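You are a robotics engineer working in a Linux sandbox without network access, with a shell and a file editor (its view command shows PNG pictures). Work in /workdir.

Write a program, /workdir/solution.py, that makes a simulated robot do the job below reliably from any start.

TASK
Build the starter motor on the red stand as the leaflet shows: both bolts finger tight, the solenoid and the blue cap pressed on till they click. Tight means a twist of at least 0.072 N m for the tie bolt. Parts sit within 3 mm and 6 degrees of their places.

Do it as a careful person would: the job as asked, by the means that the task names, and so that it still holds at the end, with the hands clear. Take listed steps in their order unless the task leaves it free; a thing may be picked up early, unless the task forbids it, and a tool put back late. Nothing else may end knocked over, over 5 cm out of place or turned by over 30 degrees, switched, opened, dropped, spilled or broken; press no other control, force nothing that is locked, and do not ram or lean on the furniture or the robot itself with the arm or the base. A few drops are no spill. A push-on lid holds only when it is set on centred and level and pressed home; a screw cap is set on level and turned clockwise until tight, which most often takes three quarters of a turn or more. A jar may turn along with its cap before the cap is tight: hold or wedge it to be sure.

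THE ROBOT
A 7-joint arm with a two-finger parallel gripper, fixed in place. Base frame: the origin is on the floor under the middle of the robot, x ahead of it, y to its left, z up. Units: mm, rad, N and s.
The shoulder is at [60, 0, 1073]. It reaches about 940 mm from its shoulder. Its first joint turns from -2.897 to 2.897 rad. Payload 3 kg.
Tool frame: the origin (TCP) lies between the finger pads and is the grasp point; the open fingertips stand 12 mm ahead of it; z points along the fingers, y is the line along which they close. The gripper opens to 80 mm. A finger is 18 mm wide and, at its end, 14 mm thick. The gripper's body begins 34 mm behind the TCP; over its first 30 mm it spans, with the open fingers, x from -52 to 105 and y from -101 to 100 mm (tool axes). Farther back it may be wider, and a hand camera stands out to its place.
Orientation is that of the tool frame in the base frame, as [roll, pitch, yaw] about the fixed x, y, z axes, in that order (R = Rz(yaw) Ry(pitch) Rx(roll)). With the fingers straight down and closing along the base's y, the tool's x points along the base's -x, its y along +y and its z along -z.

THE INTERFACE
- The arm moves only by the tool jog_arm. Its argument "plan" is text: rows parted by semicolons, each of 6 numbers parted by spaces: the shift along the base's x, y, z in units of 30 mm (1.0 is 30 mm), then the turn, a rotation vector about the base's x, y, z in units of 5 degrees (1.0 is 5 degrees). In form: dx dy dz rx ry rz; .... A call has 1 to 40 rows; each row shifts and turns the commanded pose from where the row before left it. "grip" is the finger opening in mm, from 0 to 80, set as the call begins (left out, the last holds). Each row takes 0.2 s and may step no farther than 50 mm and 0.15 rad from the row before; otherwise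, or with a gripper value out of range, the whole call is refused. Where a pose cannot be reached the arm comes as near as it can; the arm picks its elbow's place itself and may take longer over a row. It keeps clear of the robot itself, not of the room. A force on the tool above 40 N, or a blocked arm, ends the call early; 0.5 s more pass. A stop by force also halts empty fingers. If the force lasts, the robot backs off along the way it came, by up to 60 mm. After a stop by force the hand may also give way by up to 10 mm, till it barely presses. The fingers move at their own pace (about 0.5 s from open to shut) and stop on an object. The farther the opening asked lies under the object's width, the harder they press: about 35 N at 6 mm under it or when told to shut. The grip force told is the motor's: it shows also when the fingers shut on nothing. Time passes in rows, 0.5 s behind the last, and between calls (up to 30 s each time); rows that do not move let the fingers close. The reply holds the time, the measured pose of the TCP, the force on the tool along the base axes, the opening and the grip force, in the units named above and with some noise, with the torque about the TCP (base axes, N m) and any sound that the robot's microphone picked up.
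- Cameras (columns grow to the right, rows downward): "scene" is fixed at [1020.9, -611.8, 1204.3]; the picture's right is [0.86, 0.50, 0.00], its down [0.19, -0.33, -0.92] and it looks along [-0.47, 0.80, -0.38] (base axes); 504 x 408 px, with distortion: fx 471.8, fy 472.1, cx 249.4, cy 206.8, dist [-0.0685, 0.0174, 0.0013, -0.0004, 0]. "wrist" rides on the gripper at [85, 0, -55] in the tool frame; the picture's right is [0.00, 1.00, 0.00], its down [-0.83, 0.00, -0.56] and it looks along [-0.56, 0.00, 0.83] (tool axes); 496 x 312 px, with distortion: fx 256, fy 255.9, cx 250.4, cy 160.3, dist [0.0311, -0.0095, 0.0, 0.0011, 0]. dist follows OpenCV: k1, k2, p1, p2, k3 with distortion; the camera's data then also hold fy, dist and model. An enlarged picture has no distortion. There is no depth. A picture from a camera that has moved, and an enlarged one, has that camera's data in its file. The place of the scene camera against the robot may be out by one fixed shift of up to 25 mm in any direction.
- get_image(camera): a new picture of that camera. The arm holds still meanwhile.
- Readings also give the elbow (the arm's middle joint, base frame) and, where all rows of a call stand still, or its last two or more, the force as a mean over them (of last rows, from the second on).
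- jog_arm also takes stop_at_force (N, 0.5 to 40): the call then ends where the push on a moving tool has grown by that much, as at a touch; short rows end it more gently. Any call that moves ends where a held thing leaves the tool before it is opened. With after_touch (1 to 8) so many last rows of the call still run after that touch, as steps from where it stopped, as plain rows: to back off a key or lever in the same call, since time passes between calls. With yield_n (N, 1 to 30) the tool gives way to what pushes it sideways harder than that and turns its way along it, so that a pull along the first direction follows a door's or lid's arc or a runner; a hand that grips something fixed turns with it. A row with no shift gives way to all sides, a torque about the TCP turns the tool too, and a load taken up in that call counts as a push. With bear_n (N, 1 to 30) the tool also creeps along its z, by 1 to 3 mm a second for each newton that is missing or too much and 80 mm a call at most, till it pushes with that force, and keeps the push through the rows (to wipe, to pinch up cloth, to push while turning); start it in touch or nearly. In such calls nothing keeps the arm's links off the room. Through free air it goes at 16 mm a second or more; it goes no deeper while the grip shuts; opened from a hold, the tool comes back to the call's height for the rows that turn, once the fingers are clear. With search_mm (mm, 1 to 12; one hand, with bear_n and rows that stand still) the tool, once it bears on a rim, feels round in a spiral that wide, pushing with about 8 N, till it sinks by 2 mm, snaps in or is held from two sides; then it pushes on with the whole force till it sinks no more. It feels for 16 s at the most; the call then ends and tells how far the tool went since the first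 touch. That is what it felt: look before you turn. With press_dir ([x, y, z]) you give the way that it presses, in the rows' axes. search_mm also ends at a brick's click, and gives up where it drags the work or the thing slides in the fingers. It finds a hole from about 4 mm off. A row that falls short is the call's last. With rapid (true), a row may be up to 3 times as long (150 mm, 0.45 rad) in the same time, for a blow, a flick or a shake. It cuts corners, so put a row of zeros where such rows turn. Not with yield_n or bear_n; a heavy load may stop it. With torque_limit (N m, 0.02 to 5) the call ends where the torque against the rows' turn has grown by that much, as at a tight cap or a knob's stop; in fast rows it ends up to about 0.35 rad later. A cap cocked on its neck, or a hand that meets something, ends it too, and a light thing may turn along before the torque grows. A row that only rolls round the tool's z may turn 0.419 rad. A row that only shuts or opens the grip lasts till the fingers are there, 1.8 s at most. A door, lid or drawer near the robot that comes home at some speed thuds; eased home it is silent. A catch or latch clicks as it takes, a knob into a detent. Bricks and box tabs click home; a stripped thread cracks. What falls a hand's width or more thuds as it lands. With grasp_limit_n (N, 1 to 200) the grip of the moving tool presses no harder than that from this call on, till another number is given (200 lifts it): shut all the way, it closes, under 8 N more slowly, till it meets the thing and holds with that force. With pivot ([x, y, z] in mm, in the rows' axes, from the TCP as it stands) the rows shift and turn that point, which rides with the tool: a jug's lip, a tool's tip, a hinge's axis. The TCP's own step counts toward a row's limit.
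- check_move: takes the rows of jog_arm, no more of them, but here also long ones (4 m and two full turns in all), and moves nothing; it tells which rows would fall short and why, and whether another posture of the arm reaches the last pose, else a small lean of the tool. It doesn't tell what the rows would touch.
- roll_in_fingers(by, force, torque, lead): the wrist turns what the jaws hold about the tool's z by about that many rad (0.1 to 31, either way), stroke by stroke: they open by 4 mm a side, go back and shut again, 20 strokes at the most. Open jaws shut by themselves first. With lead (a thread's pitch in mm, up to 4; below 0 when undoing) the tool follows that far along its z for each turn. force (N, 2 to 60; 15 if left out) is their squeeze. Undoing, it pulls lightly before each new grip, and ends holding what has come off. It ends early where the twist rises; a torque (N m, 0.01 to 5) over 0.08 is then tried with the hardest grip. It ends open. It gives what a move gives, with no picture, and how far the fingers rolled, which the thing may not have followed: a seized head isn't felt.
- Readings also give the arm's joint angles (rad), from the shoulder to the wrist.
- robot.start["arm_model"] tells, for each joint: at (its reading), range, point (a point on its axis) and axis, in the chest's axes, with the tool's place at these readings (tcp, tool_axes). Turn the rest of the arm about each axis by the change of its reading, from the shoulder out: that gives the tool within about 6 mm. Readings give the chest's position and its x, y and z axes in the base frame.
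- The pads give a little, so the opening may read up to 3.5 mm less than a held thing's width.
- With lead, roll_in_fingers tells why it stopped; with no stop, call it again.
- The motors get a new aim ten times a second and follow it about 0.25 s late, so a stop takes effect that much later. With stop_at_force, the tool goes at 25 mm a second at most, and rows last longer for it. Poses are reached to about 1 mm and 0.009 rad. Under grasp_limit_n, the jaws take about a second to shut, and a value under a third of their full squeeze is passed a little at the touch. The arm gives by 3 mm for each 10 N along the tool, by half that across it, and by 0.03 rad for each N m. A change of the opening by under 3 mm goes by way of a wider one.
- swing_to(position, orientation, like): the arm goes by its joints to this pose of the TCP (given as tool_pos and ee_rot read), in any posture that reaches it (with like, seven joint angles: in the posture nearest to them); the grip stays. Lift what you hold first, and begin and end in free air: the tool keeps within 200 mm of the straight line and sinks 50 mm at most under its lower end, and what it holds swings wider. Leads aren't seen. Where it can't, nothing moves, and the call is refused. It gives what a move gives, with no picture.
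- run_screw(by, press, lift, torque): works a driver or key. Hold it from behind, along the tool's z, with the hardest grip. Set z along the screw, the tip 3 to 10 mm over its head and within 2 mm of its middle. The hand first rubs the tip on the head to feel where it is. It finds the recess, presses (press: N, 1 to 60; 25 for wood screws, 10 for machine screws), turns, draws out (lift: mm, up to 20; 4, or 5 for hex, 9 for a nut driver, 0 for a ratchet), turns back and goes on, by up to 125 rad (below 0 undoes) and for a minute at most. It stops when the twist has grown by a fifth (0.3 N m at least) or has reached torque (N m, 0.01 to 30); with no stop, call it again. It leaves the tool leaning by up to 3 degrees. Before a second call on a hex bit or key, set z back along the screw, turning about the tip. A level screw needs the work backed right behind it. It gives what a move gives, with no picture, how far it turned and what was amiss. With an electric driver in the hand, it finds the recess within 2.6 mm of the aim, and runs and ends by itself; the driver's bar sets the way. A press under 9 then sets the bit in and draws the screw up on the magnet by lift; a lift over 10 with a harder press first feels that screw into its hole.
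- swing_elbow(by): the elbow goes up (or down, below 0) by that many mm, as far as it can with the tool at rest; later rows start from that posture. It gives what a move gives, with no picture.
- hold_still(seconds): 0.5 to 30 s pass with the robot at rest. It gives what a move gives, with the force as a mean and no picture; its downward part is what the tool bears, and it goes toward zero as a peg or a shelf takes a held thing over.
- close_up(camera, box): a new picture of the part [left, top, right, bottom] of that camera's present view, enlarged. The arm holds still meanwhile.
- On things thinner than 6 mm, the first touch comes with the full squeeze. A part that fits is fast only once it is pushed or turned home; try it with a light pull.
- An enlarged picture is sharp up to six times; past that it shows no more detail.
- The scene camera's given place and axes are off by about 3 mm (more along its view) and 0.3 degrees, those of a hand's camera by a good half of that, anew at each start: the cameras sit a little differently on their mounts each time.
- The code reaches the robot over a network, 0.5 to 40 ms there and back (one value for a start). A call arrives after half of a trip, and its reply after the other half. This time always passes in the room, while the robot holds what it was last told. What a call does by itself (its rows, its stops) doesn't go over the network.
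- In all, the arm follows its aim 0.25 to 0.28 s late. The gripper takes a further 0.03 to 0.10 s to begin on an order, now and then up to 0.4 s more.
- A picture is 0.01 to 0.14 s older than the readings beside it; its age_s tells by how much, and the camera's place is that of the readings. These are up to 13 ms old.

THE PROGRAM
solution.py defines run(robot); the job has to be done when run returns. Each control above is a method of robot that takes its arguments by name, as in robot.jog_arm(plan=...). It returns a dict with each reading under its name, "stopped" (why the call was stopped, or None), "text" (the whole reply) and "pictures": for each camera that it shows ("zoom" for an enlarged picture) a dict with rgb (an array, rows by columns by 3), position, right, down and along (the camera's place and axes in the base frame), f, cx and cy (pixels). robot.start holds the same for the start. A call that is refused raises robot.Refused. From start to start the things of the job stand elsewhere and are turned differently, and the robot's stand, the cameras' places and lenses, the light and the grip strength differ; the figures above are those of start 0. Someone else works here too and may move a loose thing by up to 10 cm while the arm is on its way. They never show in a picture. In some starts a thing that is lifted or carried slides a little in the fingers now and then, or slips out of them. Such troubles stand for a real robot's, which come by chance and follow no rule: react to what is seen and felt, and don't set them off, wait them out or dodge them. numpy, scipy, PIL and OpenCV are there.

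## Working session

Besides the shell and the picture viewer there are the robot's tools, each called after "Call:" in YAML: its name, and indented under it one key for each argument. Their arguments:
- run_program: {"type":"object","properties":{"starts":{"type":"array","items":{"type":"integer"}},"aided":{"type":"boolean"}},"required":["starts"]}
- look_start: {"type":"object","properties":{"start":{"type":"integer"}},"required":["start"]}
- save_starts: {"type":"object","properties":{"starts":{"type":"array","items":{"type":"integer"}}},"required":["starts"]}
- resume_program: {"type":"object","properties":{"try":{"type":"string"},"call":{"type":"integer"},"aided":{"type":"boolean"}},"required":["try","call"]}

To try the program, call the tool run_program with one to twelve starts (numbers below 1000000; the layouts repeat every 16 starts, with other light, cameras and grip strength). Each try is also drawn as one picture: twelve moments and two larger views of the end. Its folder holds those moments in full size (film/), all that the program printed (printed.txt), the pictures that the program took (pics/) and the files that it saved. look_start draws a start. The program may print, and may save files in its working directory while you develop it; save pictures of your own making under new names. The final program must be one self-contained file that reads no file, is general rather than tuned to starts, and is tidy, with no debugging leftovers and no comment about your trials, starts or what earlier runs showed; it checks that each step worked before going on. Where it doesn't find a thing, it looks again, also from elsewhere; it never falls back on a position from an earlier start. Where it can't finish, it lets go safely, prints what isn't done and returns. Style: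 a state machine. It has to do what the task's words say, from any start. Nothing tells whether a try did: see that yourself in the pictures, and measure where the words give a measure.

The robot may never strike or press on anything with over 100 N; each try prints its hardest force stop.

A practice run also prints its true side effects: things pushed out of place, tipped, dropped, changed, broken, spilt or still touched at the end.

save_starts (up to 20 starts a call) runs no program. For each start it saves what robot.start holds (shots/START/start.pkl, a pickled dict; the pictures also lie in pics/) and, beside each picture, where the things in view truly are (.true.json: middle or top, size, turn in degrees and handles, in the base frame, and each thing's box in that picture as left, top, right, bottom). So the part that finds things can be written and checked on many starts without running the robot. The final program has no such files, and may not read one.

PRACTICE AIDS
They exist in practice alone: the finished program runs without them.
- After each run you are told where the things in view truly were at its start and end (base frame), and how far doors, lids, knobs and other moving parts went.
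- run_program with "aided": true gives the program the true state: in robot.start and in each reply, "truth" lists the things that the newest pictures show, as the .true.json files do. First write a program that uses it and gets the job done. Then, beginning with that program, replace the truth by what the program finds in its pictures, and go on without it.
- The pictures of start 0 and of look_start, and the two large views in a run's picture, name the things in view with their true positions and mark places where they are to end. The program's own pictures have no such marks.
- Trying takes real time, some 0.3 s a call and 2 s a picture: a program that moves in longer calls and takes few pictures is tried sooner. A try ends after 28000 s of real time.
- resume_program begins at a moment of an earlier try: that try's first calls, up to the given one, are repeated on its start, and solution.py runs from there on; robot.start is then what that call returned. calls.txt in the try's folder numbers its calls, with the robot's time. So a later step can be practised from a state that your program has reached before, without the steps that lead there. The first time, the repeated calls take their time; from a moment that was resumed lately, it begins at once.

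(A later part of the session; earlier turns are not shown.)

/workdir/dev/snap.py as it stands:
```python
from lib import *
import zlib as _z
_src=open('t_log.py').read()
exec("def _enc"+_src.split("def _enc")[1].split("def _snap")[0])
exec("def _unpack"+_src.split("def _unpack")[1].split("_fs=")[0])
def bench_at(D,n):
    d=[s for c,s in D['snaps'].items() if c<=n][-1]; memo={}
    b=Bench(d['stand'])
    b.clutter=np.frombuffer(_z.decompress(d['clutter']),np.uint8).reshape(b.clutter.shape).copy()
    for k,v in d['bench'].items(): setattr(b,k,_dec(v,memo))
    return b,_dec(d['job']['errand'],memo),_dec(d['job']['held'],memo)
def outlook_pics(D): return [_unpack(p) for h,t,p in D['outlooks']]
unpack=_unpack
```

```bash
cd /workdir; cat src/e_bench.py; ls dev; cat dev/sub.py; cat dev/build.sh; cat dev/t_log.py; cat dev/t_drop.py
```

```text
# ---------------------------------------------------------------------------- the bench

def box_points(solids, gap):
    """Points on the faces of boxes."""
    found = []
    for solid in solids:
        low, high = np.r_[solid.corners.min(0), solid.foot], np.r_[solid.corners.max(0), solid.top]
        grid = np.array(list(itertools.product(
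            *(np.linspace(a, b, int((b - a) / gap) + 2) for a, b in zip(low, high)))))
        found.append(grid[((grid == low) | (grid == high)).any(1)])
    return np.vstack(found)


class Relief:
    """The heights of the things on the bench, once for each margin that is to be kept from them."""
    MARGINS = (0, 2, 4, 7, 12, 20, 32, 50)

    def __init__(self, chart, clutter, hulls):
        self.floor, self.back, self.size = chart.frame[2, 3], inv(chart.frame), chart.size
        heights = clutter.copy()
        for hull in sorted((apply(self.back, hull) for hull in hulls), key=lambda hull: hull[:, 2].max()):
            cv2.fillConvexPoly(heights, cv2.convexHull(hull[:, :2].round().astype(np.int32)), int(hull[:, 2].max()))
        self.layers = np.zeros((*heights.shape, len(self.MARGINS)), np.int16)
        for index, growth in enumerate(np.diff(self.MARGINS, prepend=0)):
            heights = cv2.dilate(heights, cv2.getStructuringElement(cv2.MORPH_ELLIPSE, (2 * growth + 1,) * 2))
            self.layers[..., index] = heights + self.MARGINS[index] * (heights > 0)

    def gaps(self, points):
        """For each point and margin: how far the point could sink."""
        local = apply(self.back, points)
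        cells = np.clip(local[..., :2] + 0.5, 0, self.size - 1).astype(int)
        return local[..., 2:] - self.layers[cells[..., 1], cells[..., 0]]

    def gap(self, points, margin):
        return self.gaps(points)[..., self.MARGINS.index(margin)]

    def height_at(self, points, margin=0):
        """How high above the bench the things under the points reach."""
        return points[..., 2] - self.floor - self.gap(points, margin)

    def nearness(self, points, least, wanted):
        """The cost of the points' keeping less than the wanted margin; infinite under the least."""
        kept = max(itertools.compress(self.MARGINS, self.gaps(points).min(0) > 0.6), default=-1)
        return np.inf if kept < least else 10 * max(1 - kept / wanted, 0) ** 2


class Bench:
    """What is known of the bench and the things on it."""
    X_RANGE, Y_RANGE = (-560, 660), (-260, 400)     # the part that is searched, in the stand's frame

    def __init__(self, stand):
        self.stand, self.block, self.wood = stand, None, None
        self.chart = Chart(stand, self.X_RANGE, self.Y_RANGE)
        self.clutter = np.zeros(self.chart.size[::-1], np.uint8)    # heights, on the chart
        self.loose, self.fitted = [], []

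    @property
    def height(self):
        return self.stand[2, 3]

    @property
    def hue(self):
        return -np.diff(self.wood)

    def fixtures(self):
        found = [([*STAND, STAND_FOOT, *STAND_SCREWS], self.stand)]
        return found if self.block is None else [*found, (BLOCK, self.block)]

    def solids_near(self, point, distance, but=None):
        """What stands around a point, but for the thing at a pose, as (solids, pose)."""
        things = [(t.kind.solids, t.pose) for t in self.loose + self.fitted if t.pose is not but]
        near = [([s for s in solids if s.distance(apply(inv(pose), point)) < distance], pose)
                for solids, pose in self.fixtures() + things]
        return [(solids, pose) for solids, pose in near if solids]

    def floors_at(self, point):
        """The heights of the surfaces on which a thing may stand there, the highest first."""
        found = [self.height]
        for solid, pose in ((STAND_FOOT, self.stand), (STAND[-1], self.stand), (BLOCK[0], self.block)):
            if pose is not None and solid.distance(np.r_[apply(inv(pose), point)[:2], solid.top - 1]) < 0:
                found.append(self.height + solid.top)
        return found[::-1]

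    def relief(self, *without):
        hulls = [apply(pose, hull) for solids, pose in self.fixtures() for solid in solids for hull in solid.hulls()]
        hulls += [hull for thing in self.loose + self.fitted if thing not in without for hull in thing.hulls()]
        return Relief(self.chart, self.clutter, hulls)

    def is_tight_for(self, hand):
        """Whether the arm, at this pose of the hand, is near things whose place or its own is in doubt."""
        return (Relief(self.chart, self.clutter, []).gap(arm_points(hand), 32).min() < 0
                or self.relief().gap(apply(posture(hand)[0], FOREARM_POINTS), 50).min() < 30)

    def hovering(self, thing):
        """How far a thing's lowest point is above the floor under it."""
        lowest = min(thing.skin(), key=lambda point: point[2])
        return lowest[2] - next((floor for floor in self.floors_at(lowest) if floor < thing.middle[2]), self.height)

    def bears(self, relief, thing):
        """Whether a thing can be at rest like this: it is no known one, and neither floats nor pierces the floor."""
        if any(other.kind is thing.kind and norm(other.middle - thing.middle) < 8 for other in self.loose + self.fitted):
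            return False
        holes = np.vstack([self.stand[:3, 3], apply(self.block, [(0, 0, 0), (*SPARE_HOLE, 0)])])
        in_hole = lean_of(thing.pose) < 20 and norm((holes - thing.pose[:3, 3])[:, :2], axis=1).min() < 10
        return relief.gap(thing.skin(), 4).min() < 3 and (in_hole or self.hovering(thing) > -6)

    def set_down(self, pictures, thing):
        """The pose of a thing laid flat on the floor under it, if the pictures bear that out."""
        solids, middle, axis = thing.kind.solids, shift(*thing.middle), thing.pose[:3, 2]
        miss = min((lean_of(rest) - lean_of(thing.pose) for rest in thing.kind.rests), key=abs)
        righting = twist(np.r_[0, 0, 0, np.radians(miss) * unit(np.cross((0, 0, 1), axis))])
        flat = Thing(thing.kind, middle @ righting @ inv(middle) @ thing.pose)
        pose = fit(pictures, solids, shift(z=-self.hovering(flat)) @ flat.pose, (2, 2, 0, 0, 0, 0.03), about=middle)
        return pose if likeness(pictures, solids, pose) > 0.8 * likeness(pictures, solids, thing.pose) else thing.pose

    def crowding(self, relief, point):
        """How hemmed in a place is: the mean height of its horizon, and more where it is far out."""
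        radii = np.arange(15, 220, 8)
        around = np.array([circle(radius, 0) for radius in radii]) + (*point[:2], self.height)
        horizon = np.degrees(np.arctan2(-relief.gap(around, 7), radii[:, None])).max(0).mean()
        beyond = max(norm((point - SHOULDER)[:2]) - 700, 0) / 8 + max(-170 - apply(inv(self.stand), point)[1], 0)
        return horizon + beyond

    def free_spots(self, thing, count):
        """Places on the bare bench, within easy reach, at which a thing can be put down."""
        bare = self.relief().layers[..., 0] == 0
        room = cv2.distanceTransform(bare.astype(np.uint8), cv2.DIST_L2, 5)
        places = apply(self.chart.frame, np.dstack([*np.indices(bare.shape)[::-1], 0 * bare]))
        reach = norm((places - SHOULDER)[..., :2], axis=2)
        allowed = (380 < reach) & (reach < 660) & (apply(inv(self.stand), places)[..., 1] > -170)
        way = norm(places - thing.pose[:3, 3], axis=2) + norm(places - self.stand[:3, 3], axis=2)
        return [pose[:3, 3] for _, pose in self.chart.peaks(np.minimum(room, 80) * allowed / (1 + way / 1500), count, 70)]

    def hue_fits(self, pictures, thing):
        body = thing.kind.solids[0]
        points = np.vstack([circle(0.85 * r, z) for r, z in body.section if r > body.radius / 2])
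        hues = [np.median(sample(p.hues, p.project(apply(thing.pose, points))), 0) for p in pictures]
        allowed = 0.14 + 0.2 * norm(thing.kind.hue) ** 2
        return min(norm(hue - self.hue - thing.kind.hue) for hue in hues) < allowed

    def views_of(self, pictures, thing):
        """The pictures that hold the thing, the nearest first."""
        views = [p for p in pictures if p.holds(p.project(thing.middle), 10)]
        return sorted(views, key=lambda p: norm(p.eye - thing.middle))

    def has_room_for(self, thing):
        taken = [(other.middle, other.kind.solids[0].radius) for other in self.loose]
        taken += [(apply(self.stand, (*solid.at, 0)), solid.radius) for solid in STAND[:-1]]
        return all(norm((thing.middle - place)[:2]) > 0.7 * (radius + thing.kind.solids[0].radius)
                   for place, radius in taken)

    def find_block(self, pictures):
        """Finds the wooden block by the armature that stands in it."""
        circles = [(r, z + ARMATURE.rests_at) for r, z in ARMATURE.marks]
        score, = self.chart.circle_scores(pictures, [circles])
        for _, pose in self.chart.peaks(score, 6):
            views = self.views_of(pictures, Thing(ARMATURE, pose @ shift(45, -35)))[:3]
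            if views:
                pose = search(views, BLOCK, pose, 5, np.arange(-12, 13, 2), gap=4)
                pose = fit(views, BLOCK, pose, (3, 3, 0, 0, 0, 0.03), 3, (2, 1.2, 0.8))
                if likeness(views, BLOCK, pose, 3) > 0.4:
                    self.block = pose
                    self.loose += [Thing(ARMATURE, pose @ shift(z=ARMATURE.rests_at)),
                                   *(Thing(BOLT, pose @ shift(x, 0, BOLT.rests_at)) for x in BOLT_HOLES)]
                    return

    def find_things(self, pictures, wanted):
        """Adds those of the wanted parts (a list of kinds) that stand in the pictures."""
        kinds = [kind for kind in KINDS if kind in wanted]
        scores = self.chart.circle_scores(pictures, [[(r, z + k.rests_at) for r, z in k.marks] for k in kinds])
        leads = [(value, kind, pose) for kind, score in zip(kinds, scores)
                 for value, pose in self.chart.peaks(score, 40) if value > 0.17]
        wanted, doubtful = list(wanted), []

        def admit(thing, least):
            if thing.score > least and thing.kind in wanted and self.has_room_for(thing):
                wanted.remove(thing.kind)
                self.loose.append(thing)

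        for _, kind, pose in sorted(leads, key=lambda lead: -lead[0]):
            pose[2, 3] = self.height + kind.rests_at if kind.rests_at else self.floors_at(pose[:3, 3])[0]
            guess = Thing(kind, pose)
            views = self.views_of(pictures, guess)[:3]
            if (views and kind in wanted and sum(thing.kind is kind for thing in doubtful) < 9
                    and self.has_room_for(guess) and self.hue_fits(views, guess)):
                doubtful.append(find_near(views, kind, pose, 4, 1.5))
                admit(doubtful[-1], 0.62)
        for thing in sorted(doubtful, key=lambda thing: -thing.score):
            admit(thing, 0.28)

    def find_changes(self, pictures, earlier_pictures, kind):
        """Leads to a lost part: the places at which the pictures show something new of its size."""
        relief, total, count = self.relief(), 0, 0.5
        places = apply(self.stand, np.mgrid[slice(*self.X_RANGE, 5), -235:330:5, 5:260:10].reshape(3, -1).T)
        places = places[(relief.gap(places, 0) > 0) & (relief.gap(places, 4) < kind.size / 2)]
        places = places[Relief(self.chart, self.clutter, []).height_at(places) < 30]
        things = [hull for thing in self.loose + self.fitted for hull in thing.hulls()]
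        for picture, earlier in zip(pictures, earlier_pictures):
            (fingers, hand), blur = picture.screens[0], picture.scale * kind.size / 4
            fingers = [apply(hand, finger.hulls()[0] * (1.2, 0.92, 1.1)) for finger in fingers]
            picture.keep_new_edges(earlier, self.height, things + fingers)
            news = cv2.GaussianBlur(norm(picture.edges, axis=2), (0, 0), blur)
            if kind is not BOLT:    # a lone straight edge counts for little
                news -= 0.7 * norm(cv2.GaussianBlur(picture.edges, (0, 0), blur), axis=2)
            pixels = picture.project(places)
            total, count = total + blur * sample(news, pixels) * picture.holds(pixels), count + picture.holds(pixels)
        scores = total / count
        for _ in range(3):
            place = places[scores.argmax()]
            yield Thing(kind, shift(*place) @ shift(z=-kind.height / 2), scores.max())
            scores[norm((places - place)[:, :2], axis=1) < 25 + kind.size / 2] = 0

    def find_stray(self, pictures, kind, centre, span):
        """The likeliest part of this kind, not known yet, that the pictures show around a place."""
        relief = self.relief()
        if kind is BOLT:
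            heads = [head for head in brass_spots(pictures, self.hue) if not self.solids_near(head, 1)]
            found = [bolt_at(pictures, head, relief) for head in heads[:6]]
        else:
            places = cube(centre, span, 0.8 * kind.slack)
            margin = next(margin for margin in relief.MARGINS if margin > kind.size / 4)
            borne = (relief.gap(places, margin) < kind.size / 2) & (places[:, 2] > self.height)
            found = find_fallen(pictures, kind, np.vstack([places[borne], centre]), partial(self.bears, relief))
        stray = likeliest([Thing(kind, shift(*centre)), *found])
        if kind.reversible and lean_of(stray.pose) > 90:
            stray.pose = stray.pose @ shift(z=kind.height) @ turn('x', 180)
        return stray

    def find_clutter(self, pictures):
        """Takes whatever else covers the back of the bench for an obstacle.

        The pale leaflet leans back; the dark toolbox rises straight from its foot.
        """
        votes = 0
        for picture in pictures:
            shapes = [thing.bounds(5) for thing in self.loose]
            shapes += [apply(pose, box_points([s], 500)) for solids, pose in picture.screens
                       for s in solids if isinstance(s, Prism)]
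            wooden = norm(cv2.blur(picture.hues, (5, 5)) - self.hue, axis=2) < 0.09
            light = picture.tones[..., 2] > self.wood[2] - 0.15
            layers = np.dstack([wooden, ~wooden, ~wooden & light]) * (1 - picture.mask(shapes)[..., None])
            patch, valid, first = self.chart.lay(picture, np.dstack([layers, picture.tones[..., 0]]))
            patch[..., 3] *= patch[..., :2].sum(2)
            votes = votes + self.chart.paste(patch * valid[..., None], first)
        bare, covered, pale, tones = np.moveaxis(votes, 2, 0)
        mask = (covered > 3 * bare + 0.5).astype(np.uint8)
        mask[:100 - self.Y_RANGE[0]] = 0
        mask = cv2.morphologyEx(mask, cv2.MORPH_OPEN, np.ones((11, 11)))
        depth = cv2.morphologyEx(np.maximum.accumulate(mask), cv2.MORPH_CLOSE, np.ones((1, 121))).cumsum(0)
        upright = np.convolve((mask * (depth < 20) * (covered - 3 * pale)).sum(0), np.ones(41), 'same') > 0
        upright &= depth.any(0)
        self.clutter = np.minimum(LEAFLET_SLOPE * depth, 255).astype(np.uint8)
        if upright.any():
            first = int(np.median((depth[:, upright] > 0).argmax(0))) - 40
            shades = np.median((tones / (bare + covered + 1e-6))[first:first + 50, upright], 1)
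            darkening = shades[:-8] - shades[8:]
            foot = first + 8 + (darkening >= min(0.25, darkening.max())).argmax()
            self.clutter[:, upright] = 0
            self.clutter[foot:, ndimage.maximum_filter(upright, 21)] = TOOLBOX_HEIGHT


base.py
benches.pkl
benches2.pkl
build.sh
cal.py
cal6.pkl
cal6_0.99.pkl
cal6_1.0.pkl
cal6_1.01.pkl
cal6b.pkl
cal8_0.pkl
cal8_12.pkl
cal8_13.pkl
cal8_2.pkl
cal8_3.pkl
cal8_4.pkl
cal8_6.pkl
cal8_7.pkl
dims.py
ds.py
e1.py
e2.py
e3.py
e4.py
e5.py
e6.py
e7.py
e8.py
ex.py
exlib.py
h1.py
k2.py
k3.py
k4.py
kin.py
l.sh
lib.py
m1.py
maps.py
mkb.py
mkb2.py
mkb3.py
mkex.py
mkin.py
mksv.py
mo.py
mont.py
p1.py
p2.py
p3.py
p4.py
p5.py
p6.py
proto.py
q.py
q1.py
q2.py
q3.py
rect.py
resume.py
rp.py
s.sh
sheet.py
show.py
snap.py
sub.py
sv.py
t1.py
t2.py
t3.py
t_collect.py
t_drop.py
t_log.py
t_settle.py
t_stand.py
t_survey.py
t_x.py
v.py
vv.py
w.sh
world.py
def sub(f,a,b,n=1):
    f='/workdir/'+f; s=open(f).read(); assert s.count(a)>=1,(f,a); open(f,'w').write(s.replace(a,b) if n==0 else s.replace(a,b,n))
A,B,C,D,E,F,G=[f'src/{n}.py' for n in 'a_geometry b_parts c_vision d_arm e_bench f_plan g_job'.split()]
def between(f,a,b,new):
    f='/workdir/'+f; s=open(f).read(); i=s.index(a); j=s.index(b,i) if b else len(s); open(f,'w').write(s[:i]+new+s[j:])
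#!/bin/bash
# build.sh [tail file]: joins the sources (and a development tail) into solution.py
cd /workdir; cat src/[a-z]_*.py $@ > solution.py; python3 -m py_compile solution.py


# ======== development tail: logging, snapshots, resuming
import pickle as _pk, time as _t, traceback as _tb, base64 as _b64, zlib as _z, re as _re
RESUME = None
STOP_AT = None
def _six(T): return ' '.join(f'{v:.2f}' for v in np.r_[T[:3,3],np.degrees(Rotation.from_matrix(T[:3,:3]).as_euler('xyz'))])
class _Log:
    n=0; pic=0; state=''; job=None; f=None; snaps={}; pics=[]; truth=None
def _say(*a):
    print(*a,file=_Log.f,flush=True)
class _Proxy:
    def __init__(s,r): s._r=r; s.start=r.start; s.Refused=r.Refused
    def __getattr__(s,name):
        fn=getattr(s._r,name)
        def call(**k):
            _Log.n+=1
            r=fn(**k)
            if r.get('truth'): _Log.truth=r['truth']
            if 'tool_pos' in r and name not in('get_image',) and (_Log.state not in('survey','calibrate','find_stand','scan') or r['stopped']):
                kk={a:b for a,b in k.items() if a!='plan'}
                extra=[l for l in r['text'].split('\n') if not _re.match(r'(time_s|tool_pos|ee_rot|ft_force|wrist_torque|gripper_width|grip_force|joint angles|joints allow|mean force|elbow|chest|$)',l)]
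                _say(f"    #{_Log.n} {name} {k.get('plan','').count(';')+1} {kk} t={r['time_s']} p={r['tool_pos']} F={r['ft_force']} w={r['gripper_width']} g={r['grip_force']}",' | '.join(extra).replace('the force on the tool changed by as much as was asked; the commanded pose now lies on the row\'s line, as far along as the tool got','TOUCH').replace('the commanded pose is now the measured one','RESET')[:600])
            return r
        return call
_like=likeness
def likeness(pictures,solids,pose,gap=0.8):
    v=_like(pictures,solids,pose,gap); j=_Log.job
    if _Log.state not in('survey','find_stand') and gap<1.4:
        for p in pictures:
            if not hasattr(p,'num'):
                p.num=len(_Log.pics); _Log.pics.append(dict(jpg=cv2.imencode('.png',p.rgb)[1],f=p.f,middle=p.middle,pose=p.pose,told=p.told,hand=p.screens[0][1] if p.screens else None,w=getattr(p,'w',80),state=_Log.state,n=_Log.n,fits=[]))
            _Log.pics[p.num]['fits'].append((next((k.name for k in (*KINDS,BOLT_HEAD) if k.solids is solids),'stand'),pose))
        if _Log.state not in('examine','run_down'): _say(f'  see {[p.num for p in pictures]} {v:.2f} stand[{_six(inv(j.bench.stand)@pose)}]', f'grip[{_six(inv(j.arm.pose)@pose@j.errand.grip)}]' if j.held is not None else '')
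    return v
_ll=least_likeness
def least_likeness(pictures,solids,pose):
    likeness(pictures,solids,pose); return _ll(pictures,solids,pose)
_lk=likeliest
def likeliest(things):
    things=list(things); t=_lk(things); j=_Log.job
    _say(f'  best {len(_Log.pics)-1} {t.score:.2f} stand[{_six(inv(j.bench.stand)@t.pose)}] lean {lean_of(t.pose):.0f} of',' '.join(f'{x.score:.2f}/{lean_of(x.pose):.0f}' for x in sorted(things,key=lambda x:-x.score)[1:6])); return t
_shoot=HandCamera.shoot
def _sh(s,*a,**k):
    p=_shoot(s,*a,**k); p.w=s.arm.opening; return p
HandCamera.shoot=_sh
def _pack(p): return dict(jpg=cv2.imencode('.jpg',p.rgb,[1,90])[1].tobytes(),f=p.f,middle=p.middle,pose=p.pose,told=p.told,hand=p.screens[0][1])
def _unpack(d):
    T=d['told']; return Picture(dict(rgb=cv2.imdecode(np.frombuffer(d['jpg'],np.uint8),1),f=d['f'],cx=d['middle'][0],cy=d['middle'][1],position=T[:3,3],right=T[:3,0],down=T[:3,1],along=T[:3,2]),inv(T)@d['pose'],[(finger_boxes(80),d['hand'])])
_fs=Bench.find_changes; _Log.scans=[]
def _fs2(s,ps,es,k):
    for p,e in zip(ps,es): _Log.scans.append((_Log.n,_pack(p),[id(o.picture) for o in _Log.job.outlooks].index(id(e)),k.name))
    return _fs(s,ps,es,k)
Bench.find_changes=_fs2
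_note=Arm.note
def _nt(s,reply,*a,**k):
    aim=s.aim; r=_note(s,reply,*a,**k)
    if aim is not None: _Log.errs.append((_Log.n,_Log.state,bool(r),aim,s.pose,s.aim,reply.get('elbow'),reply.get('joint angles')))
    return r
Arm.note=_nt; _Log.errs=[]
_again=Job.again
def _ag(s,state,why,most):
    if 'too often' not in why: _say('  AGAIN',why)
    return _again(s,state,why,most)
Job.again=_ag
def _enc(o):
    if isinstance(o,Kind): return ('K',o.name)
    if isinstance(o,Thing): return ('T',id(o),{k:_enc(v) for k,v in vars(o).items()})
    if isinstance(o,Errand): return ('G',{k:_enc(v) for k,v in vars(o).items()})
    if isinstance(o,Band): return ('B',dict(vars(o)))
    if isinstance(o,Prism): return ('P',o.corners,o.foot,o.top)
    if isinstance(o,list): return [_enc(x) for x in o]
    return o.copy() if isinstance(o,np.ndarray) else o
def _dec(o,memo):
    if isinstance(o,list): return [_dec(x,memo) for x in o]
    if isinstance(o,tuple) and isinstance(o[0],str):
        if o[0]=='K': return next(k for k in KINDS if k.name==o[1])
        if o[0]=='T': return memo.setdefault(o[1],Thing(**{k:_dec(v,memo) for k,v in o[2].items() if k!='eye'}))
        if o[0]=='G': return Errand(**{k:_dec(v,memo) for k,v in o[1].items()})
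        if o[0]=='B': return Band(**o[1])
        if o[0]=='P': return Prism(*o[1:])
    return o
def _snap(j):
    b=j.bench
    return dict(state=_Log.state,steps=len(j.steps),aim=j.arm.aim,mount=j.camera.mount,stand=b.stand,
        bench={k:_enc(v) for k,v in vars(b).items() if k not in('chart','stand','clutter')},clutter=_z.compress(b.clutter.tobytes()),job={k:_enc(getattr(j,k)) for k in('errand','held','source')})
def _wrap(name):
    fn=getattr(Job,name)
    def state(s):
        _Log.state=name
        if s.bench and name!='scan': _Log.snaps[_Log.n]=_snap(s)
        _say(f'{name.upper()} {s.step.kind.name if s.steps else ""} call={_Log.n} cpu={_t.process_time():.0f} real={_t.time()-_Log.t0:.0f}')
        if STOP_AT and STOP_AT==(name,len(s.steps)): return None
        e=s.errand
        if name=='approach': _say(f'  {e.part.kind.name} cost {e.cost:.1f} tilt {180-lean_of(e.grip):.0f} lean {180-lean_of(e.part.pose@e.grip):.0f}>{180-lean_of(e.place@e.grip):.0f} partlean {lean_of(e.part.pose):.0f}>{lean_of(e.place):.0f} w{e.band.width} z{e.grip[2,3]:.0f} open {e.opening} skew {lean_of(e.skew):.0f},{e.skew[1,3]:.0f} {"" if e.final else "PARK"}')
        if name=='rake': _say(f'  STROKE {e.part.kind.name} cost {e.cost:.1f} drags {e.drags} lean {180-lean_of(e.part.pose@e.grip):.0f} by {(inv(s.bench.stand)@(e.place-e.part.pose))[:2,3].round()}')
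        r=fn(s)
        if name=='scan' and s.leads: _say('  leads',[(round(float(t.score),2),apply(inv(s.bench.stand),t.middle).round().astype(int).tolist(),round(lean_of(t.pose))) for t in sorted(s.leads,key=lambda t:-t.score)[:5]])
        if name=='survey': _say('  found',len(s.bench.loose),[(t.kind.name[:9],round(float(t.score),2)) for t in s.bench.loose if 0<t.score<0.5])
        return r
    setattr(Job,name,state)
_names=list(vars(Job)); 
for _n in _names[_names.index('find_stand'):_names.index('let_go')+1]:
    if getattr(Job,_n).__code__.co_argcount==1 and _n not in('holds','clicked'): _wrap(_n)
def run(robot):
    _Log.f=open('log.txt','w'); _Log.t0=_t.time()
    try:
        if RESUME: _Log.n=RESUME[0]
        j=_Log.job=Job(_Proxy(robot)); first='find_stand'
        if RESUME:
            d=_pk.loads(_z.decompress(_b64.b64decode(RESUME[1]))); memo={}
            j.steps=j.steps[-d['steps']:]; j.arm.aim=d['aim']; j.arm.samples=6; j.camera.mount=d['mount']; j.bench=Bench(d['stand']); first=RESUME[2] or d['state']
            j.bench.clutter=np.frombuffer(_z.decompress(d['clutter']),np.uint8).reshape(j.bench.clutter.shape).copy()
            j.outlooks=[Outlook(h,t,_unpack(p)) for h,t,p in d['outlooks']]
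            for k,v in d['bench'].items(): setattr(j.bench,k,_dec(v,memo))
            for k,v in d['job'].items(): setattr(j,k,_dec(v,memo))
        j.run(getattr(j,first))
    except Exception:
        print(_tb.format_exc()[-900:]); _say(_tb.format_exc())
    _say(f'END left={len(_Log.job.steps)} call={_Log.n} cpu={_t.process_time():.0f} real={_t.time()-_Log.t0:.0f}')
    _pk.dump(dict(snaps=_Log.snaps,pics=_Log.pics,errs=_Log.errs,outlooks=[(o.hand,o.target,_pack(o.picture)) for o in _Log.job.outlooks],scans=_Log.scans),open('log.pkl','wb'))


# ======== development tail: practises the recovery by letting parts go on the way
import zlib as _zz
_carry0=Job.carry; _H=dict(done=set(),rng=None)
def _idx(j): return next(i for i,s in enumerate(LEAFLET) if s is j.step)
def _carry(s):
    if _H['rng'] is None:
        _H['rng']=rng=np.random.default_rng(_zz.crc32(str(s.robot.start['tool_pos']).encode()+str(s.robot.start['ft_force']).encode()))
        _H['set']=PLANS[rng.integers(len(PLANS))]; _say('  AGAIN harness plan',_H['set'])
    i=_idx(s); rng=_H['rng']; arm=s.arm
    if i in _H['set'] and i not in _H['done'] and s.errand.final and s.holds():
        _H['done'].add(i); home,entry=s.destination()
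        rows=low_route(s.bench,arm.aim,shift(z=entry+8)@home,s.part,s.held); r=int(rng.integers(len(rows)//4,len(rows)-2))
        _say(f'  AGAIN HARNESS drops {s.part.kind.name} at row {r}/{len(rows)} stand {apply(inv(s.bench.stand),(rows[r]@s.held)[:3,3]).round()}')
        if not arm.follow(rows[:r]):
            arm.follow([rows[r]]*2,grip=float(min(arm.opening+8,80))); arm.grip(0)
        return s.lose
    return _carry0(s)
Job.carry=_carry
_let0=Job.let_go
def _let(s):
    _let0(s); i=_idx(s); _say('  AGAIN GAVE UP',s.trouble); print('gave up',s.step.kind.name,s.trouble)
    if i<13 and not isinstance(s.trouble,s.robot.Refused):
        s.steps=LEAFLET[13:16]; s.trouble=None; s.tries.clear(); s.held=None; s.arm.sounds=''; _H['set']=(*_H.get('set',()),13,14)
        return s.choose
Job.let_go=_let
PLANS=[(0,1,13,14),(1,7,14),(0,7,11),(7,12,13),(11,13,14)]
```

```bash
cd /workdir; cat dev/resume.py; cat dev/p6.py; cat dev/p5.py; cat dev/s.sh; cat dev/w.sh; ls runs | tail -15; df -h /workdir | tail -1
```

```text
"""resume.py RUN START CALL [state] [stopstate stepsleft]: builds solution.py that goes on from that snapshot"""
import sys,pickle,zlib,base64,subprocess,glob
run,start,call=map(int,sys.argv[1:4]); st=sys.argv[4] if len(sys.argv)>4 and sys.argv[4]!='-' else None
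D=pickle.load(open(glob.glob(f'/workdir/runs/{run:03d}_start{start}*/log.pkl')[0],'rb')); d=D['snaps'][call]; d['outlooks']=D['outlooks']
subprocess.run('/workdir/dev/build.sh dev/t_log.py',shell=True)
s=open('/workdir/solution.py').read()
s=s.replace('RESUME = None',f'RESUME = ({call},{base64.b64encode(zlib.compress(pickle.dumps(d)))!r},{st!r})')
if len(sys.argv)>5: s=s.replace('STOP_AT = None',f'STOP_AT = ({sys.argv[5]!r},{sys.argv[6]})')
open('/workdir/solution.py','w').write(s); print(d['state'],d['steps'])
from p1 import *
rng=np.random.default_rng(int(sys.argv[1])); N=int(sys.argv[2]); idx=list(map(int,sys.argv[3:]))
def at_step(l,i):
    b=first_bench(l)
    for st in LEAFLET[:i]:
        t=next(t for t in b.loose if t.kind is st.kind); t.pose=b.stand@shift(*st.seat); b.loose.remove(t); b.fitted.append(t)
    return b
for i in idx:
  st=LEAFLET[i]; k=st.kind
  for rest in [r for r in k.rests if lean_of(r)>1]:
    for _ in range(N):
        l=rng.integers(16); b=at_step(l,i); t=next(t for t in b.loose if t.kind is k); p0=t.pose[:3,3].copy(); R=b.relief(t)
        while True:
            p=p0+(b.stand[:3,3]-p0)*rng.random()+rng.normal(size=3)*60; p[2]=b.height
            t.pose=shift(*p)@turn('z',rng.random()*360)@rest@turn('z',rng.random()*360 if k is not CARRIER else 30)
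            if R.height_at(t.skin()).max()<0.5: break
        out=f'{k.name} L{l} lean {lean_of(rest):.0f} at {apply(inv(b.stand),t.middle)[:2].round()} dir {yaw_of(inv(b.stand)@t.pose@turn("y",-90)):.0f}:'; t0=time.time()
        for _ in range(4):
            e=plan_step(b,st)
            if not e.part: out+=' NONE'; break
            e.part.parked+=bool(e.band); out+=f' [{"fit" if e.final else ("grab " if e.anyhow else "park ")+e.part.kind.name[-5:]+str(round(lean_of(e.place))) if e.band else ("drag" if e.drags else "push")+str((inv(b.stand)@(e.place-e.part.pose))[:2,3].round())} c{e.cost:.0f} w{e.band and e.band.width} z{e.grip[2,3]:.0f} {180-lean_of(e.part.pose@e.grip):.0f}>{180-lean_of(e.place@e.grip):.0f}]'
            e.part.pose=e.place
            if e.final or round(lean_of(e.place),1) in (70,62,95): break
        print(out,round(time.time()-t0),flush=True)
from p1 import *
for l in map(int,sys.argv[1:]):
    b=first_bench(l); t0=time.time()
    for st in LEAFLET:
        if st.kind is RING:
            for t in list(walled_in(b)):
                e=plan_parking(b,t); print(l,'walled',t.kind.name,desc(b,e))
                if e.part: t.pose=e.place
        for _ in range(3):
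            e=plan_step(b,st); t=e.part
            if e.cost>24 or not e.final: print(l,st.kind.name,t and (t.kind.name,apply(inv(b.stand),t.pose[:3,3])[:2].round()),desc(b,e),e.final)
            if not t: t=next(t for t in b.loose if t.kind is st.kind); break
            t.pose=e.place
            if e.final: break
        t.pose=b.stand@shift(*st.seat); b.loose.remove(t); b.fitted.append(t)
    print(l,'t',round(time.time()-t0))
#!/bin/bash
# s.sh RUN: the troubles of each start
for d in /workdir/runs/$(printf %03d $1)_start*; do echo "== $(basename $d)"; python3 - $d/log.txt <<'P'
import sys,re
st='';out=[]
for l in open(sys.argv[1]):
    l=l.rstrip()
    if re.match('[A-Z_]+ ',l) and 'call=' in l: st=re.sub(r' cpu.*','',l).replace('call=','@')
    t=None
    if 'AGAIN' in l and 'bolt does not go in' not in l and 'come tight' not in l: t=l.strip()[6:]
    elif 'partlean' in l and not re.search(r'partlean [0-7]>0 .*skew \S+ ?$',l) or 'STROKE' in l: t=l.strip()
    elif re.search('leant|left the tool|thud|crack|search_mm|RESET|blocked|fell short',l): t=re.sub(r'jog_arm|\{[^}]*\}| t=\S+| g=\S+|F=\[.*?\]','',l).strip().replace('the tool went since the first touch','went').replace('it sank and bears again, or is held from two sides','SANK')[:170]
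    elif l.startswith('END') or 'Error' in l: t=l
    if t:
        if out and out[-1][1]==t: out[-1][2]+=1
        else: out.append([st,t,1])
for s,t,n in out: print(' ',s if not t.startswith('END') else '',':',t,f'x{n}' if n>1 else '')
P
done
#!/bin/bash
# w.sh RUN START FROM TO [all]: the log between two calls
python3 - "$@" <<'P'
import sys,re
run,st,a,b=map(int,sys.argv[1:5]); n=0; full=len(sys.argv)>5
for l in open(f'/workdir/runs/{run:03d}_start{st}/log.txt'):
    l=l.rstrip(); m=re.search(r'call=(\d+)|#(\d+)',l)
    if m: n=int(m[1] or m[2])
    if not a<=n<=b: continue
    if l.strip().startswith('#') and not full and not re.search('stopped|search|leant|heard|roll_in',l): continue
    if 'call=' in l and not full and not re.match('LOCATE|INSPECT|LOSE|SCAN|CHECK|TIGHT|RUN',l): continue
    l=re.sub(r' cpu=.*| t=\S+| g=\S+|jog_arm |stops so far[^|]*\|?|\{\} ','',l).replace('the tool went since the first touch','went').replace('it sank and bears again, or is held from two sides','SANK').replace('stopped in row','row')
    l=re.sub(r'\{[^}]*search[^}]*\}','SEARCH',l); l=re.sub(r"\{'stop_at_force': (\d+)\}",r'F\1',l); l=re.sub(r'(-?\d+\.\d)\d(?=[ \]])(?! stand)(?! of)',r'\1',l) if 'see' in l else l
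    print(l.strip()[:200])
P
030_start76
030_start78
030_start79
031_start80
031_start81
031_start82
031_start83
031_start84
031_start85
031_start86
031_start87
031_start88
031_start92
031_start94
031_start95
/dev/vda        252G  4.9G   77G   7% /
```

```bash
cd /workdir; cp -r src tmp/src_v6; dev/w.sh 31 87 350 385 a | cut -c1-190; cat dev/h1.py; cat dev/v.py
```

```text
#350 16 {'grip': 80.0} p=[337.2, 714.8, 982.7] F=[-0.4, 0.5, 0.0] w=79.8
see [67] 0.51 stand[-180.4 66.7 5.0 0.0 0.0 3.1]
see [67] 0.63 stand[-182.1 66.2 5.0 -0.1 0.8 3.2]
APPROACH tie bolt call=351
tie bolt cost 3.8 tilt 0 lean 1>0 partlean 1>0 w10 z150 open 24.0 skew 0,0
#352 9 {'grip': 24.0} p=[341.1, 713.0, 918.4] F=[-0.6, 0.6, 0.2] w=23.9
see [68] 0.64 stand[-182.6 65.7 5.0 -0.2 1.0 3.1]
TAKE tie bolt call=353
#354 4 t=772.3 p=[342.0, 713.3, 908.8] F=[-0.1, 0.0, 0.3] w=23.9
#355 4 t=773.9 p=[341.3, 714.0, 908.7] F=[0.2, -0.4, -0.3] w=23.9
#356 4 t=775.4 p=[341.2, 714.9, 908.7] F=[0.1, -0.4, 0.2] w=23.9
#357 4 t=777.0 p=[340.2, 714.3, 908.3] F=[0.2, -0.1, 0.7] w=23.9
#358 8 F5 p=[340.8, 713.6, 895.0] F=[-0.4, -0.7, -0.2] w=23.9
#359 2 {'grip': 0.0} p=[340.7, 713.7, 895.0] F=[0.1, -0.3, 0.0] w=9.1
#360 12 t=784.0 p=[340.8, 713.5, 944.3] F=[0.5, -0.3, -0.3] w=9.5
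CARRY tie bolt call=360
#361 29 t=792.0 p=[446.8, 565.6, 1104.2] F=[0.2, 0.0, -0.4] w=9.5
#362 4 t=793.7 p=[446.3, 565.7, 1097.5] F=[0.0, 0.4, -1.1] w=9.5
CHECK_GRIP tie bolt call=362
see [69] 0.52 stand[-0.3 36.5 206.7 -0.1 -0.1 47.6] grip[-0.5 0.3 0.6 -0.0 -0.0 -17.8]
INSERT tie bolt call=363
#364 4 t=796.4 p=[446.5, 565.8, 1093.7] F=[-0.1, -0.1, -0.1] w=9.5
#365 4 t=797.9 p=[447.3, 565.9, 1094.5] F=[-0.7, 0.2, -0.5] w=9.5
#366 40 F8 p=[447.3, 565.1, 1087.9] F=[-0.3, -0.6, 0.9] w=9.5 row 11: TOUCH
#367 6 t=802.8 p=[447.1, 564.8, 1087.8] F=[-0.3, 0.7, 6.8] w=9.5
#368 5 t=804.5 p=[447.1, 565.2, 1087.9] F=[-0.4, 0.8, 2.2] w=9.5
#369 4 SEARCH p=[448.3, 567.4, 1087.4] F=[-0.2, -0.7, 7.0] w=9.5 went: [1.3, 2.2, -0.6]
#370 6 t=823.5 p=[447.9, 567.1, 1093.3] F=[0.4, 0.1, 0.7] w=9.5
AGAIN the part would not go in
CHECK_GRIP tie bolt call=370
see [70] 0.58 stand[-0.8 39.0 203.1 0.1 0.2 23.5] grip[-0.5 -0.2 -0.0 -0.1 -0.0 6.1]
INSERT tie bolt call=371
#372 4 t=825.7 p=[447.6, 567.4, 1089.1] F=[-0.1, 0.4, -0.9] w=9.5
#373 4 t=827.2 p=[447.6, 566.1, 1088.9] F=[0.5, -0.4, -0.6] w=9.5
#374 4 t=828.7 p=[446.9, 566.1, 1088.8] F=[0.9, 0.1, -0.7] w=9.5
#375 40 F8 p=[446.9, 566.3, 1087.5] F=[-0.4, 0.3, 0.9] w=9.5 row 8: TOUCH
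#376 6 t=833.0 p=[446.6, 566.2, 1087.5] F=[-0.2, -0.3, 6.9] w=9.5
#377 5 t=834.8 p=[446.5, 565.9, 1087.5] F=[0.7, 0.8, 2.1] w=9.5
#378 4 SEARCH p=[448.1, 567.6, 1087.5] F=[-1.0, -0.2, 7.4] w=9.5 went: [1.8, 1.6, -0.2]
#379 5 t=853.7 p=[448.3, 567.2, 1091.7] F=[0.7, -0.3, -0.8] w=9.5
AGAIN the part would not go in
CHECK_GRIP tie bolt call=379
see [71] 0.56 stand[-0.6 39.4 202.1 0.2 0.1 41.3] grip[-0.5 -0.3 -0.6 -0.1 -0.1 -11.7]
INSERT tie bolt call=380
#381 4 t=855.6 p=[448.2, 567.3, 1088.2] F=[-0.2, 1.1, -0.8] w=9.5
#382 4 t=857.2 p=[447.5, 566.1, 1088.0] F=[0.5, 0.4, -0.5] w=9.5
#383 4 t=858.6 p=[447.5, 566.1, 1088.1] F=[0.4, 0.1, -0.5] w=9.5
#384 4 t=860.1 p=[446.6, 565.2, 1088.4] F=[-0.3, 0.9, -0.6] w=9.5
#385 40 F8 p=[446.0, 565.3, 1087.7] F=[0.1, -1.0, 0.6] w=9.5 row 7: TOUCH
import glob,re,sys,collections
low=collections.defaultdict(list)
for run in map(int,sys.argv[1:]):
  for f in sorted(glob.glob(f'/workdir/runs/{run:03d}_start*/log.txt')):
    L=open(f).read().split('\n')
    for i,l in enumerate(L):
        if l.startswith('CHECK_GRIP'):
            S=[]
            for m in L[i+1:i+8]:
                if re.match('[A-Z]',m): break
                if m.startswith('  see') and 'grip[' in m: S.append((float(m.split(']')[1].split()[0]),m.split('grip[')[1][:-1],m.split('[')[1].split(']')[0]))
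            if not S: continue
            k=l.split(' call')[0][11:]; low[k].append(S[0][0]); b=max(S); g=list(map(float,S[0][1].split()))
            if abs(g[2])>2.5 or b[0]>S[0][0]+0.04: print(f[14:25],k,'pic',S[0][2],S[0][0],S[0][1],'| best',b[:2] if b is not S[0] else '')
for k,v in low.items(): print(k,len(v),sorted(v)[:4],sorted(v)[len(v)//2])
"""v.py RUN START pic numbers... [-r raw] : pictures with fitted outlines"""
from lib import *
def pics(run,start):
    D=load2(run,start); out=[]
    for d in D['pics']:
        T=d['told']; p=Picture(dict(rgb=cv2.imdecode(d['jpg'],1),f=d['f'],cx=d['middle'][0],cy=d['middle'][1],position=T[:3,3],right=T[:3,0],down=T[:3,1],along=T[:3,2]),inv(T)@d['pose'],[(finger_boxes(d['w']),d['hand'])] if d['hand'] is not None else [])
        p.d=d; out.append(p)
    return D,out
KN={k.name:k for k in (*KINDS,BOLT_HEAD)}
def sol(n): return KN[n].solids if n in KN else STAND
if __name__=='__main__':
    a=sys.argv[1:]; raw='-r' in a; big='-b' in a; a=[int(x) for x in a if x not in('-r','-b')]
    D,P=pics(a[0],a[1]); sel=a[2:]
    ims=[overlay(P[i],[] if raw else [(sol(n),T) for n,T in P[i].d['fits'][-1:]],2 if big else 1,gap=1.2) for i in sel]
    mont(ims,min(len(ims),2 if big else 3 if len(ims)<10 else 4),labels=[f"{i} {P[i].d['state']}" for i in sel])
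```

```bash
cd /workdir; cat dev/lib.py | head -80; cat dev/exlib.py; cat dev/mkin.py; cat dev/p1.py; cat dev/maps.py | head -60
```

```text
import glob,sys,time
from show import *
for f in sorted(glob.glob('/workdir/src/[a-y]_*.py')): exec(compile(open(f).read(),f,'exec'))
np.set_printoptions(suppress=True,linewidth=200,precision=2)
def overlay(p,things,sc=2,flip=True,gap=0.8):
    im=cv2.resize(p.rgb,None,fx=sc,fy=sc,interpolation=cv2.INTER_CUBIC)
    for solids,pose in things:
        for u,v in p.outline(solids,pose,gap)[1]:
            x,y=int(round((u+.5)*sc-.5)),int(round((v+.5)*sc-.5)); im[y,x]=(0,255,0)
    return im[::-1,::-1] if flip else im
def six(T): return np.r_[T[:3,3],np.degrees(Rotation.from_matrix(T[:3,:3]).as_rotvec())]
def refine_shape(P,solids,poses,reach=0.6,skip=(),tie=True):
    """returns new solids with each lathe vertex refitted"""
    if not isinstance(poses,list): poses=[poses]*len(P)
    O=[p.outline(solids,T,0.5) for p,T in zip(P,poses)]
    M=[]
    for p,T,(pts,px,n) in zip(P,poses,O):
        if len(pts)<5: continue
        sc=p.scale_at(apply(T,pts)).mean(); re=max(reach*sc,1.2)
        off,w=p.nearest_edges(px,n,re); w=w/(1+(off/(0.7*re))**2)**2
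        J=np.stack([((p.project(apply(T,pts+e*0.01))-px)*n).sum(1)/0.01 for e in np.eye(3)],1)
        M.append(np.c_[pts,J,off,w,p.agreement(px,n)])
    M=np.vstack(M); out=[]; info=[]
    for si,s in enumerate(solids):
        if si in skip: out.append(s); continue
        if isinstance(s,Prism):
            txt=''
            for nn,o in zip(s.normals,s.offsets):
                m=(abs(M[:,:2]@nn-o)<1e-3)&(abs(s.distance(M[:,:3]))<1e-3)&(abs(M[:,2]-s.top)<1e-3)
                A=np.c_[M[m,3:5]@nn,M[m,5]];w=M[m,7]
                d=np.linalg.solve(A.T@(A*w[:,None])+np.eye(2)*20,A.T@(w*M[m,6])); txt+=f' n{nn} {o+d[0]:.2f} z{s.top+d[1]:.2f} ({M[m,8].mean() if m.any() else 0:.1f})'
            info.append(txt); out.append(s); continue
        rel=M[:,:2]-s.at; r=norm(rel,axis=1); Jr=(M[:,3:5]*rel).sum(1)/np.maximum(r,1e-6)
        n=len(s.section); A=np.eye(2*n+2)*30; b=np.zeros(2*n+2); q=[]
        for i,(ri,zi) in enumerate(s.section):
            j=(i+1)%n; rj,zj=s.section[j]
            m=(abs(r-ri)<1e-3)&(abs(M[:,2]-zi)<1e-3); q.append((M[m,8].mean() if m.any() else 0,m.sum()))
            if ri==rj: m|=(abs(r-ri)<1e-3)&(M[:,2]>min(zi,zj)+1e-3)&(M[:,2]<max(zi,zj)-1e-3)
            B=np.zeros((m.sum(),2*n+2)); B[:,2*i]=Jr[m]; B[:,2*i+1]=M[m,5]
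            if s.at.any(): B[:,-2:]=M[m,3:5]
            A+=B.T@(B*M[m,7:8]); b+=B.T@(M[m,7]*M[m,6])
            for k in (0,1):
                if s.section[i,k]==s.section[j,k]:
                    v=np.zeros(2*n+2); v[2*i+k]=1; v[2*j+k]=-1; A+=1e10*np.outer(v,v)
        d=np.linalg.solve(A,b); sec=np.round(s.section+d[:-2].reshape(-1,2)+1e-4,2); sec[s.section[:,0]==0,0]=0
        for i in range(n):
            for k in (0,1):
                if s.section[i,k]==s.section[i-1,k]: sec[i,k]=sec[i-1,k]
        out.append(Lathe(*sec,at=np.round(s.at+d[-2:],2)))
        info.append(' '.join(f'({a:g},{b_:g})'+(f'[{qq[0]:.1f}]' if qq[1] else '') for (a,b_),qq in zip(sec,q))+f' at {out[-1].at}')
    return out,info
def section_map(P,T,rmax,z0,z1,at=(0,0),res=0.1,solids=None):
    r=np.arange(0,rmax,res); z=np.arange(z1,z0,-res); acc=0
    for p in P:
        for a in np.radians(np.arange(0,360,6)):
            X=np.stack(np.broadcast_arrays(at[0]+r*np.cos(a),at[1]+r*np.sin(a),z[:,None]),-1)
            px=p.project(apply(T,X)); t=p.project(apply(T,X+0.1*np.array([-np.sin(a),np.cos(a),0])))-px
            t/=norm(t,axis=2)[...,None]; e=sample(p.edge_field,px)
            acc=acc-(e[...,0]*(t[...,0]**2-t[...,1]**2)+e[...,1]*2*t[...,0]*t[...,1])
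    return (np.clip(acc/acc.max(),0,1)**2*255).astype(np.uint8)
def load2(n,s): return pickle.load(open(f'/workdir/runs/{n:03d}_start{s}/log.pkl','rb'))
def mosaic(P,S,z=0,res=2.0,x=(-620,720),y=(-340,400)):
    X=apply(S,np.stack(np.broadcast_arrays(np.arange(*x,res)[None],np.arange(y[1],y[0],-res)[:,None],z),-1))
    out=np.zeros(X.shape,np.uint8); best=np.full(X.shape[:2],1e9)
    for p in P:
        px=p.project(X); d=norm((px-[248,156])/[248,156],axis=2)+1e10*~p.holds(px)
        m=d<best; best[m]=d[m]; out[m]=sample(cv2.GaussianBlur(p.rgb,(0,0),0.5*res),px)[m]
    return out
from v import *
from snap import *
def load_case(name):
    X=pickle.load(open(f'/workdir/tmp/ex/{name}.pkl','rb')); b,e,h=bench_at(X,0); P=[]
    for d in X['pics']:
        T=d['told']; P.append(Picture(dict(rgb=cv2.imdecode(d['jpg'],1),f=d['f'],cx=d['middle'][0],cy=d['middle'][1],position=T[:3,3],right=T[:3,0],down=T[:3,1],along=T[:3,2]),inv(T)@d['pose'],[(finger_boxes(d['w']),d['hand'])]))
    A_=0;B_=0
    for p in P:
        r=unit(p.pose[:3,:3]@np.r_[(np.array(p.rgb.shape[1::-1])/2-p.middle)/p.f,1]); M=np.eye(3)-np.outer(r,r); A_=A_+M; B_=B_+M@p.eye
    c=np.linalg.solve(A_,B_)
    for p in P: p.screens+=b.solids_near(c,130)
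    return b,e.part.kind,P,c,X['acc']
def names(): return sorted(f.split('/')[-1][:-4] for f in glob.glob('/workdir/tmp/ex/*.pkl'))
if __name__=='__main__':
    ims=[];lab=[]
    for n in sys.argv[1:]:
        b,k,P,c,acc=load_case(n)
        for p in P[:2]: ims.append(cv2.resize(overlay(p,[],1).copy(),None,fx=.6,fy=.6,interpolation=cv2.INTER_AREA)); lab.append(n+' '+k.name)
    mont(ims,6,labels=lab)
def inspects(pat): return ['../in/'+f.split('/')[-1][:-4] for f in sorted(glob.glob(f'/workdir/tmp/in/{pat}*.pkl'))]
def survey_case(s):
    X=pickle.load(open(f'/workdir/tmp/sv/{s:03d}.pkl','rb')); b,e,h=bench_at(X,0); P=outlook_pics(X)
    for p in P: p.screens+=b.fixtures()+[(t.kind.solids,t.pose) for t in b.loose if t.kind is ARMATURE]
    return b,P
def surveys(): return sorted(int(f[-7:-4]) for f in glob.glob('/workdir/tmp/sv/*.pkl'))
"""collects all inspect pictures -> ../tmp/in/*.pkl"""
from v import *
from snap import *
import os
os.makedirs('../tmp/in',exist_ok=True)
for run in map(int,sys.argv[1:]):
  for d in sorted(glob.glob(f'/workdir/runs/{run:03d}_start*')):
    s=int(d.split('start')[1]); D=load2(run,s); by={}
    for p in D['pics']:
        if p['state']=='inspect': by.setdefault(p['n'],[]).append(p)
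    for n,ps in by.items():
        c=[c for c in D['snaps'] if c<n][-1]
        pickle.dump(dict(snaps={0:D['snaps'][c]},pics=ps,acc=ps[0]['fits'][0][1]),open(f'../tmp/in/{ps[0]["fits"][0][0].replace(" ","")}_{run}_{s}_{n:03d}.pkl','wb'))
from lib import *
class Grasp:
    def __init__(s,**k): pass
import lib; lib.Grasp=Grasp
import snap; snap.Grasp=Grasp
from maps import *
def seats(b,st):
    return [b.stand@shift(*st.seat)@shift(z=st.proud)@turn('z',y) for y in range(0,360,st.kind.period if st.kind.keyed else 15)]
def desc(b,e):
    if e.part is None: return 'NONE'
    h=e.part.pose@e.grip
    return f"c={e.cost:.0f} tilt={np.degrees(np.arcsin(-e.grip[2,0])):.0f} hd={heading_of(h)-bearing_of(h[:3,3]):.0f} roll={lean_of(e.skew):.0f} aside={e.skew[1,3]:.0f} z={e.grip[2,3]:.0f} op={e.opening-e.band.width:.0f}"
if __name__=='__main__':
  B={l:first_bench(l) for l in RUNS}
  for l,b in B.items():
    t0=time.time()
    for st in LEAFLET:
        parts=[t for t in b.loose if t.kind is st.kind]
        if not parts: continue
        E=[plan_errand(b.relief(t),t,seats(b,st),True) for t in parts]
        i=int(np.argmin([e.cost for e in E])); e,t=E[i],parts[i]
        if e.cost>25:
            e2=plan_errand(b.relief(t),t,[s@turn('z',y) for s in b.free_spots(t,2) for y in range(0,360,30)])
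            print(l,st.kind.name,apply(inv(b.stand),t.pose[:3,3])[:2].round(),'r',norm(t.pose[:2,3]-SHOULDER[:2]).round(),desc(b,e),'| via',desc(b,e2))
        b.loose.remove(t); t.pose=b.stand@shift(*st.seat); b.fitted.append(t)
    print(l,'t',round(time.time()-t0,1))
from snap import *
RUNS={0:(24,32),1:(23,17),2:(24,34),3:(24,35),4:(23,4),5:(24,37),6:(24,38),7:(24,39),8:(24,40),9:(23,25),10:(24,42),11:(24,43),12:(24,44),13:(24,45)}
KN={k.name:k for k in KINDS}
def first_bench(l):
    S,B,L,C=pickle.load(open('/workdir/dev/benches2.pkl','rb'))[l]; b=Bench(S); b.block=B; b.clutter=C; b.loose=[Thing(KN[n],T) for n,T in L]; return b
def draw(b,sc=0.42):
    X=np.stack(np.broadcast_arrays(np.arange(-520,660,1/sc)[None],np.arange(339,-260,-1/sc)[:,None],0),-1)
    h=-b.relief().gap(apply(b.stand,X),0)
    im=cv2.applyColorMap(np.clip(h*1.3,0,255).astype(np.uint8),cv2.COLORMAP_TURBO)[...,::-1].copy()
    for t in b.loose:
        p=apply(inv(b.stand),t.pose[:3,3]); 
        if t.kind not in(BOLT,ARMATURE): cv2.putText(im,t.kind.name.split()[-1][:4] if t.kind not in (RING,BRUSHES) else t.kind.name[:4],(int((p[0]+520)*sc)+5,int((339-p[1])*sc)),0,0.35,(255,255,255),1)
    im[-1]=255; im[:,-1]=255
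    return im
if __name__=='__main__':
    B={l:first_bench(l) for l in range(16)}
    mont([draw(b,0.32) for b in B.values()],4,labels=[f'{l} sh={apply(inv(b.stand),SHOULDER)[:2].round()} n={len(b.loose)}' for l,b in B.items()])
```

```bash
cd /workdir/dev; python3 v.py 31 87 69 70 -b; ./w.sh 31 87 385 470 | cut -c1-170 | head -50
```

```text
#385 40 F8 p=[446.0, 565.3, 1087.7] F=[0.1, -1.0, 0.6] w=9.5 row 7: TOUCH
#388 4 SEARCH p=[448.7, 567.5, 1087.4] F=[-0.7, 0.0, 9.6] w=9.5 went: [2.1, 1.3, -0.1]
AGAIN the part would not go in
CHECK_GRIP tie bolt call=389
see [72] 0.57 stand[-0.3 39.6 200.9 -0.0 0.1 40.9] grip[-0.5 -0.2 0.2 -0.2 -0.1 -11.6]
#395 40 F8 p=[446.4, 565.3, 1087.5] F=[0.0, 0.2, 0.8] w=9.5 row 8: TOUCH
#398 4 SEARCH p=[448.5, 567.5, 1087.2] F=[-0.5, 1.1, 8.6] w=9.5 went: [2.1, 1.8, -0.2]
AGAIN the part would not go in
CHECK_GRIP tie bolt call=399
see [73] 0.63 stand[1.0 39.2 202.5 0.2 0.0 34.9] grip[-0.5 -0.7 -0.3 -0.4 -0.1 -5.6]
#403 40 F8 p=[446.9, 567.2, 1087.4] F=[-0.2, -0.3, 0.6] w=9.5 row 8: TOUCH
#406 4 SEARCH p=[447.3, 568.7, 1087.0] F=[0.6, -0.3, 6.9] w=9.5 went: [0.0, 2.0, -0.5]
AGAIN the part would not go in
CHECK_GRIP tie bolt call=409
see [74] 0.63 stand[-183.0 67.5 55.1 -0.5 1.0 -2.6] grip[-0.6 -1.0 0.3 -0.3 -0.0 0.2]
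#415 32 F8 p=[340.6, 715.7, 941.4] F=[-0.2, 0.4, 0.4] w=9.5 row 9: TOUCH
AGAIN the part would not go in
#417 2 {'grip': 19.5} p=[340.0, 714.4, 949.8] F=[0.2, 0.0, -0.4] w=18.9 heard: thud
```

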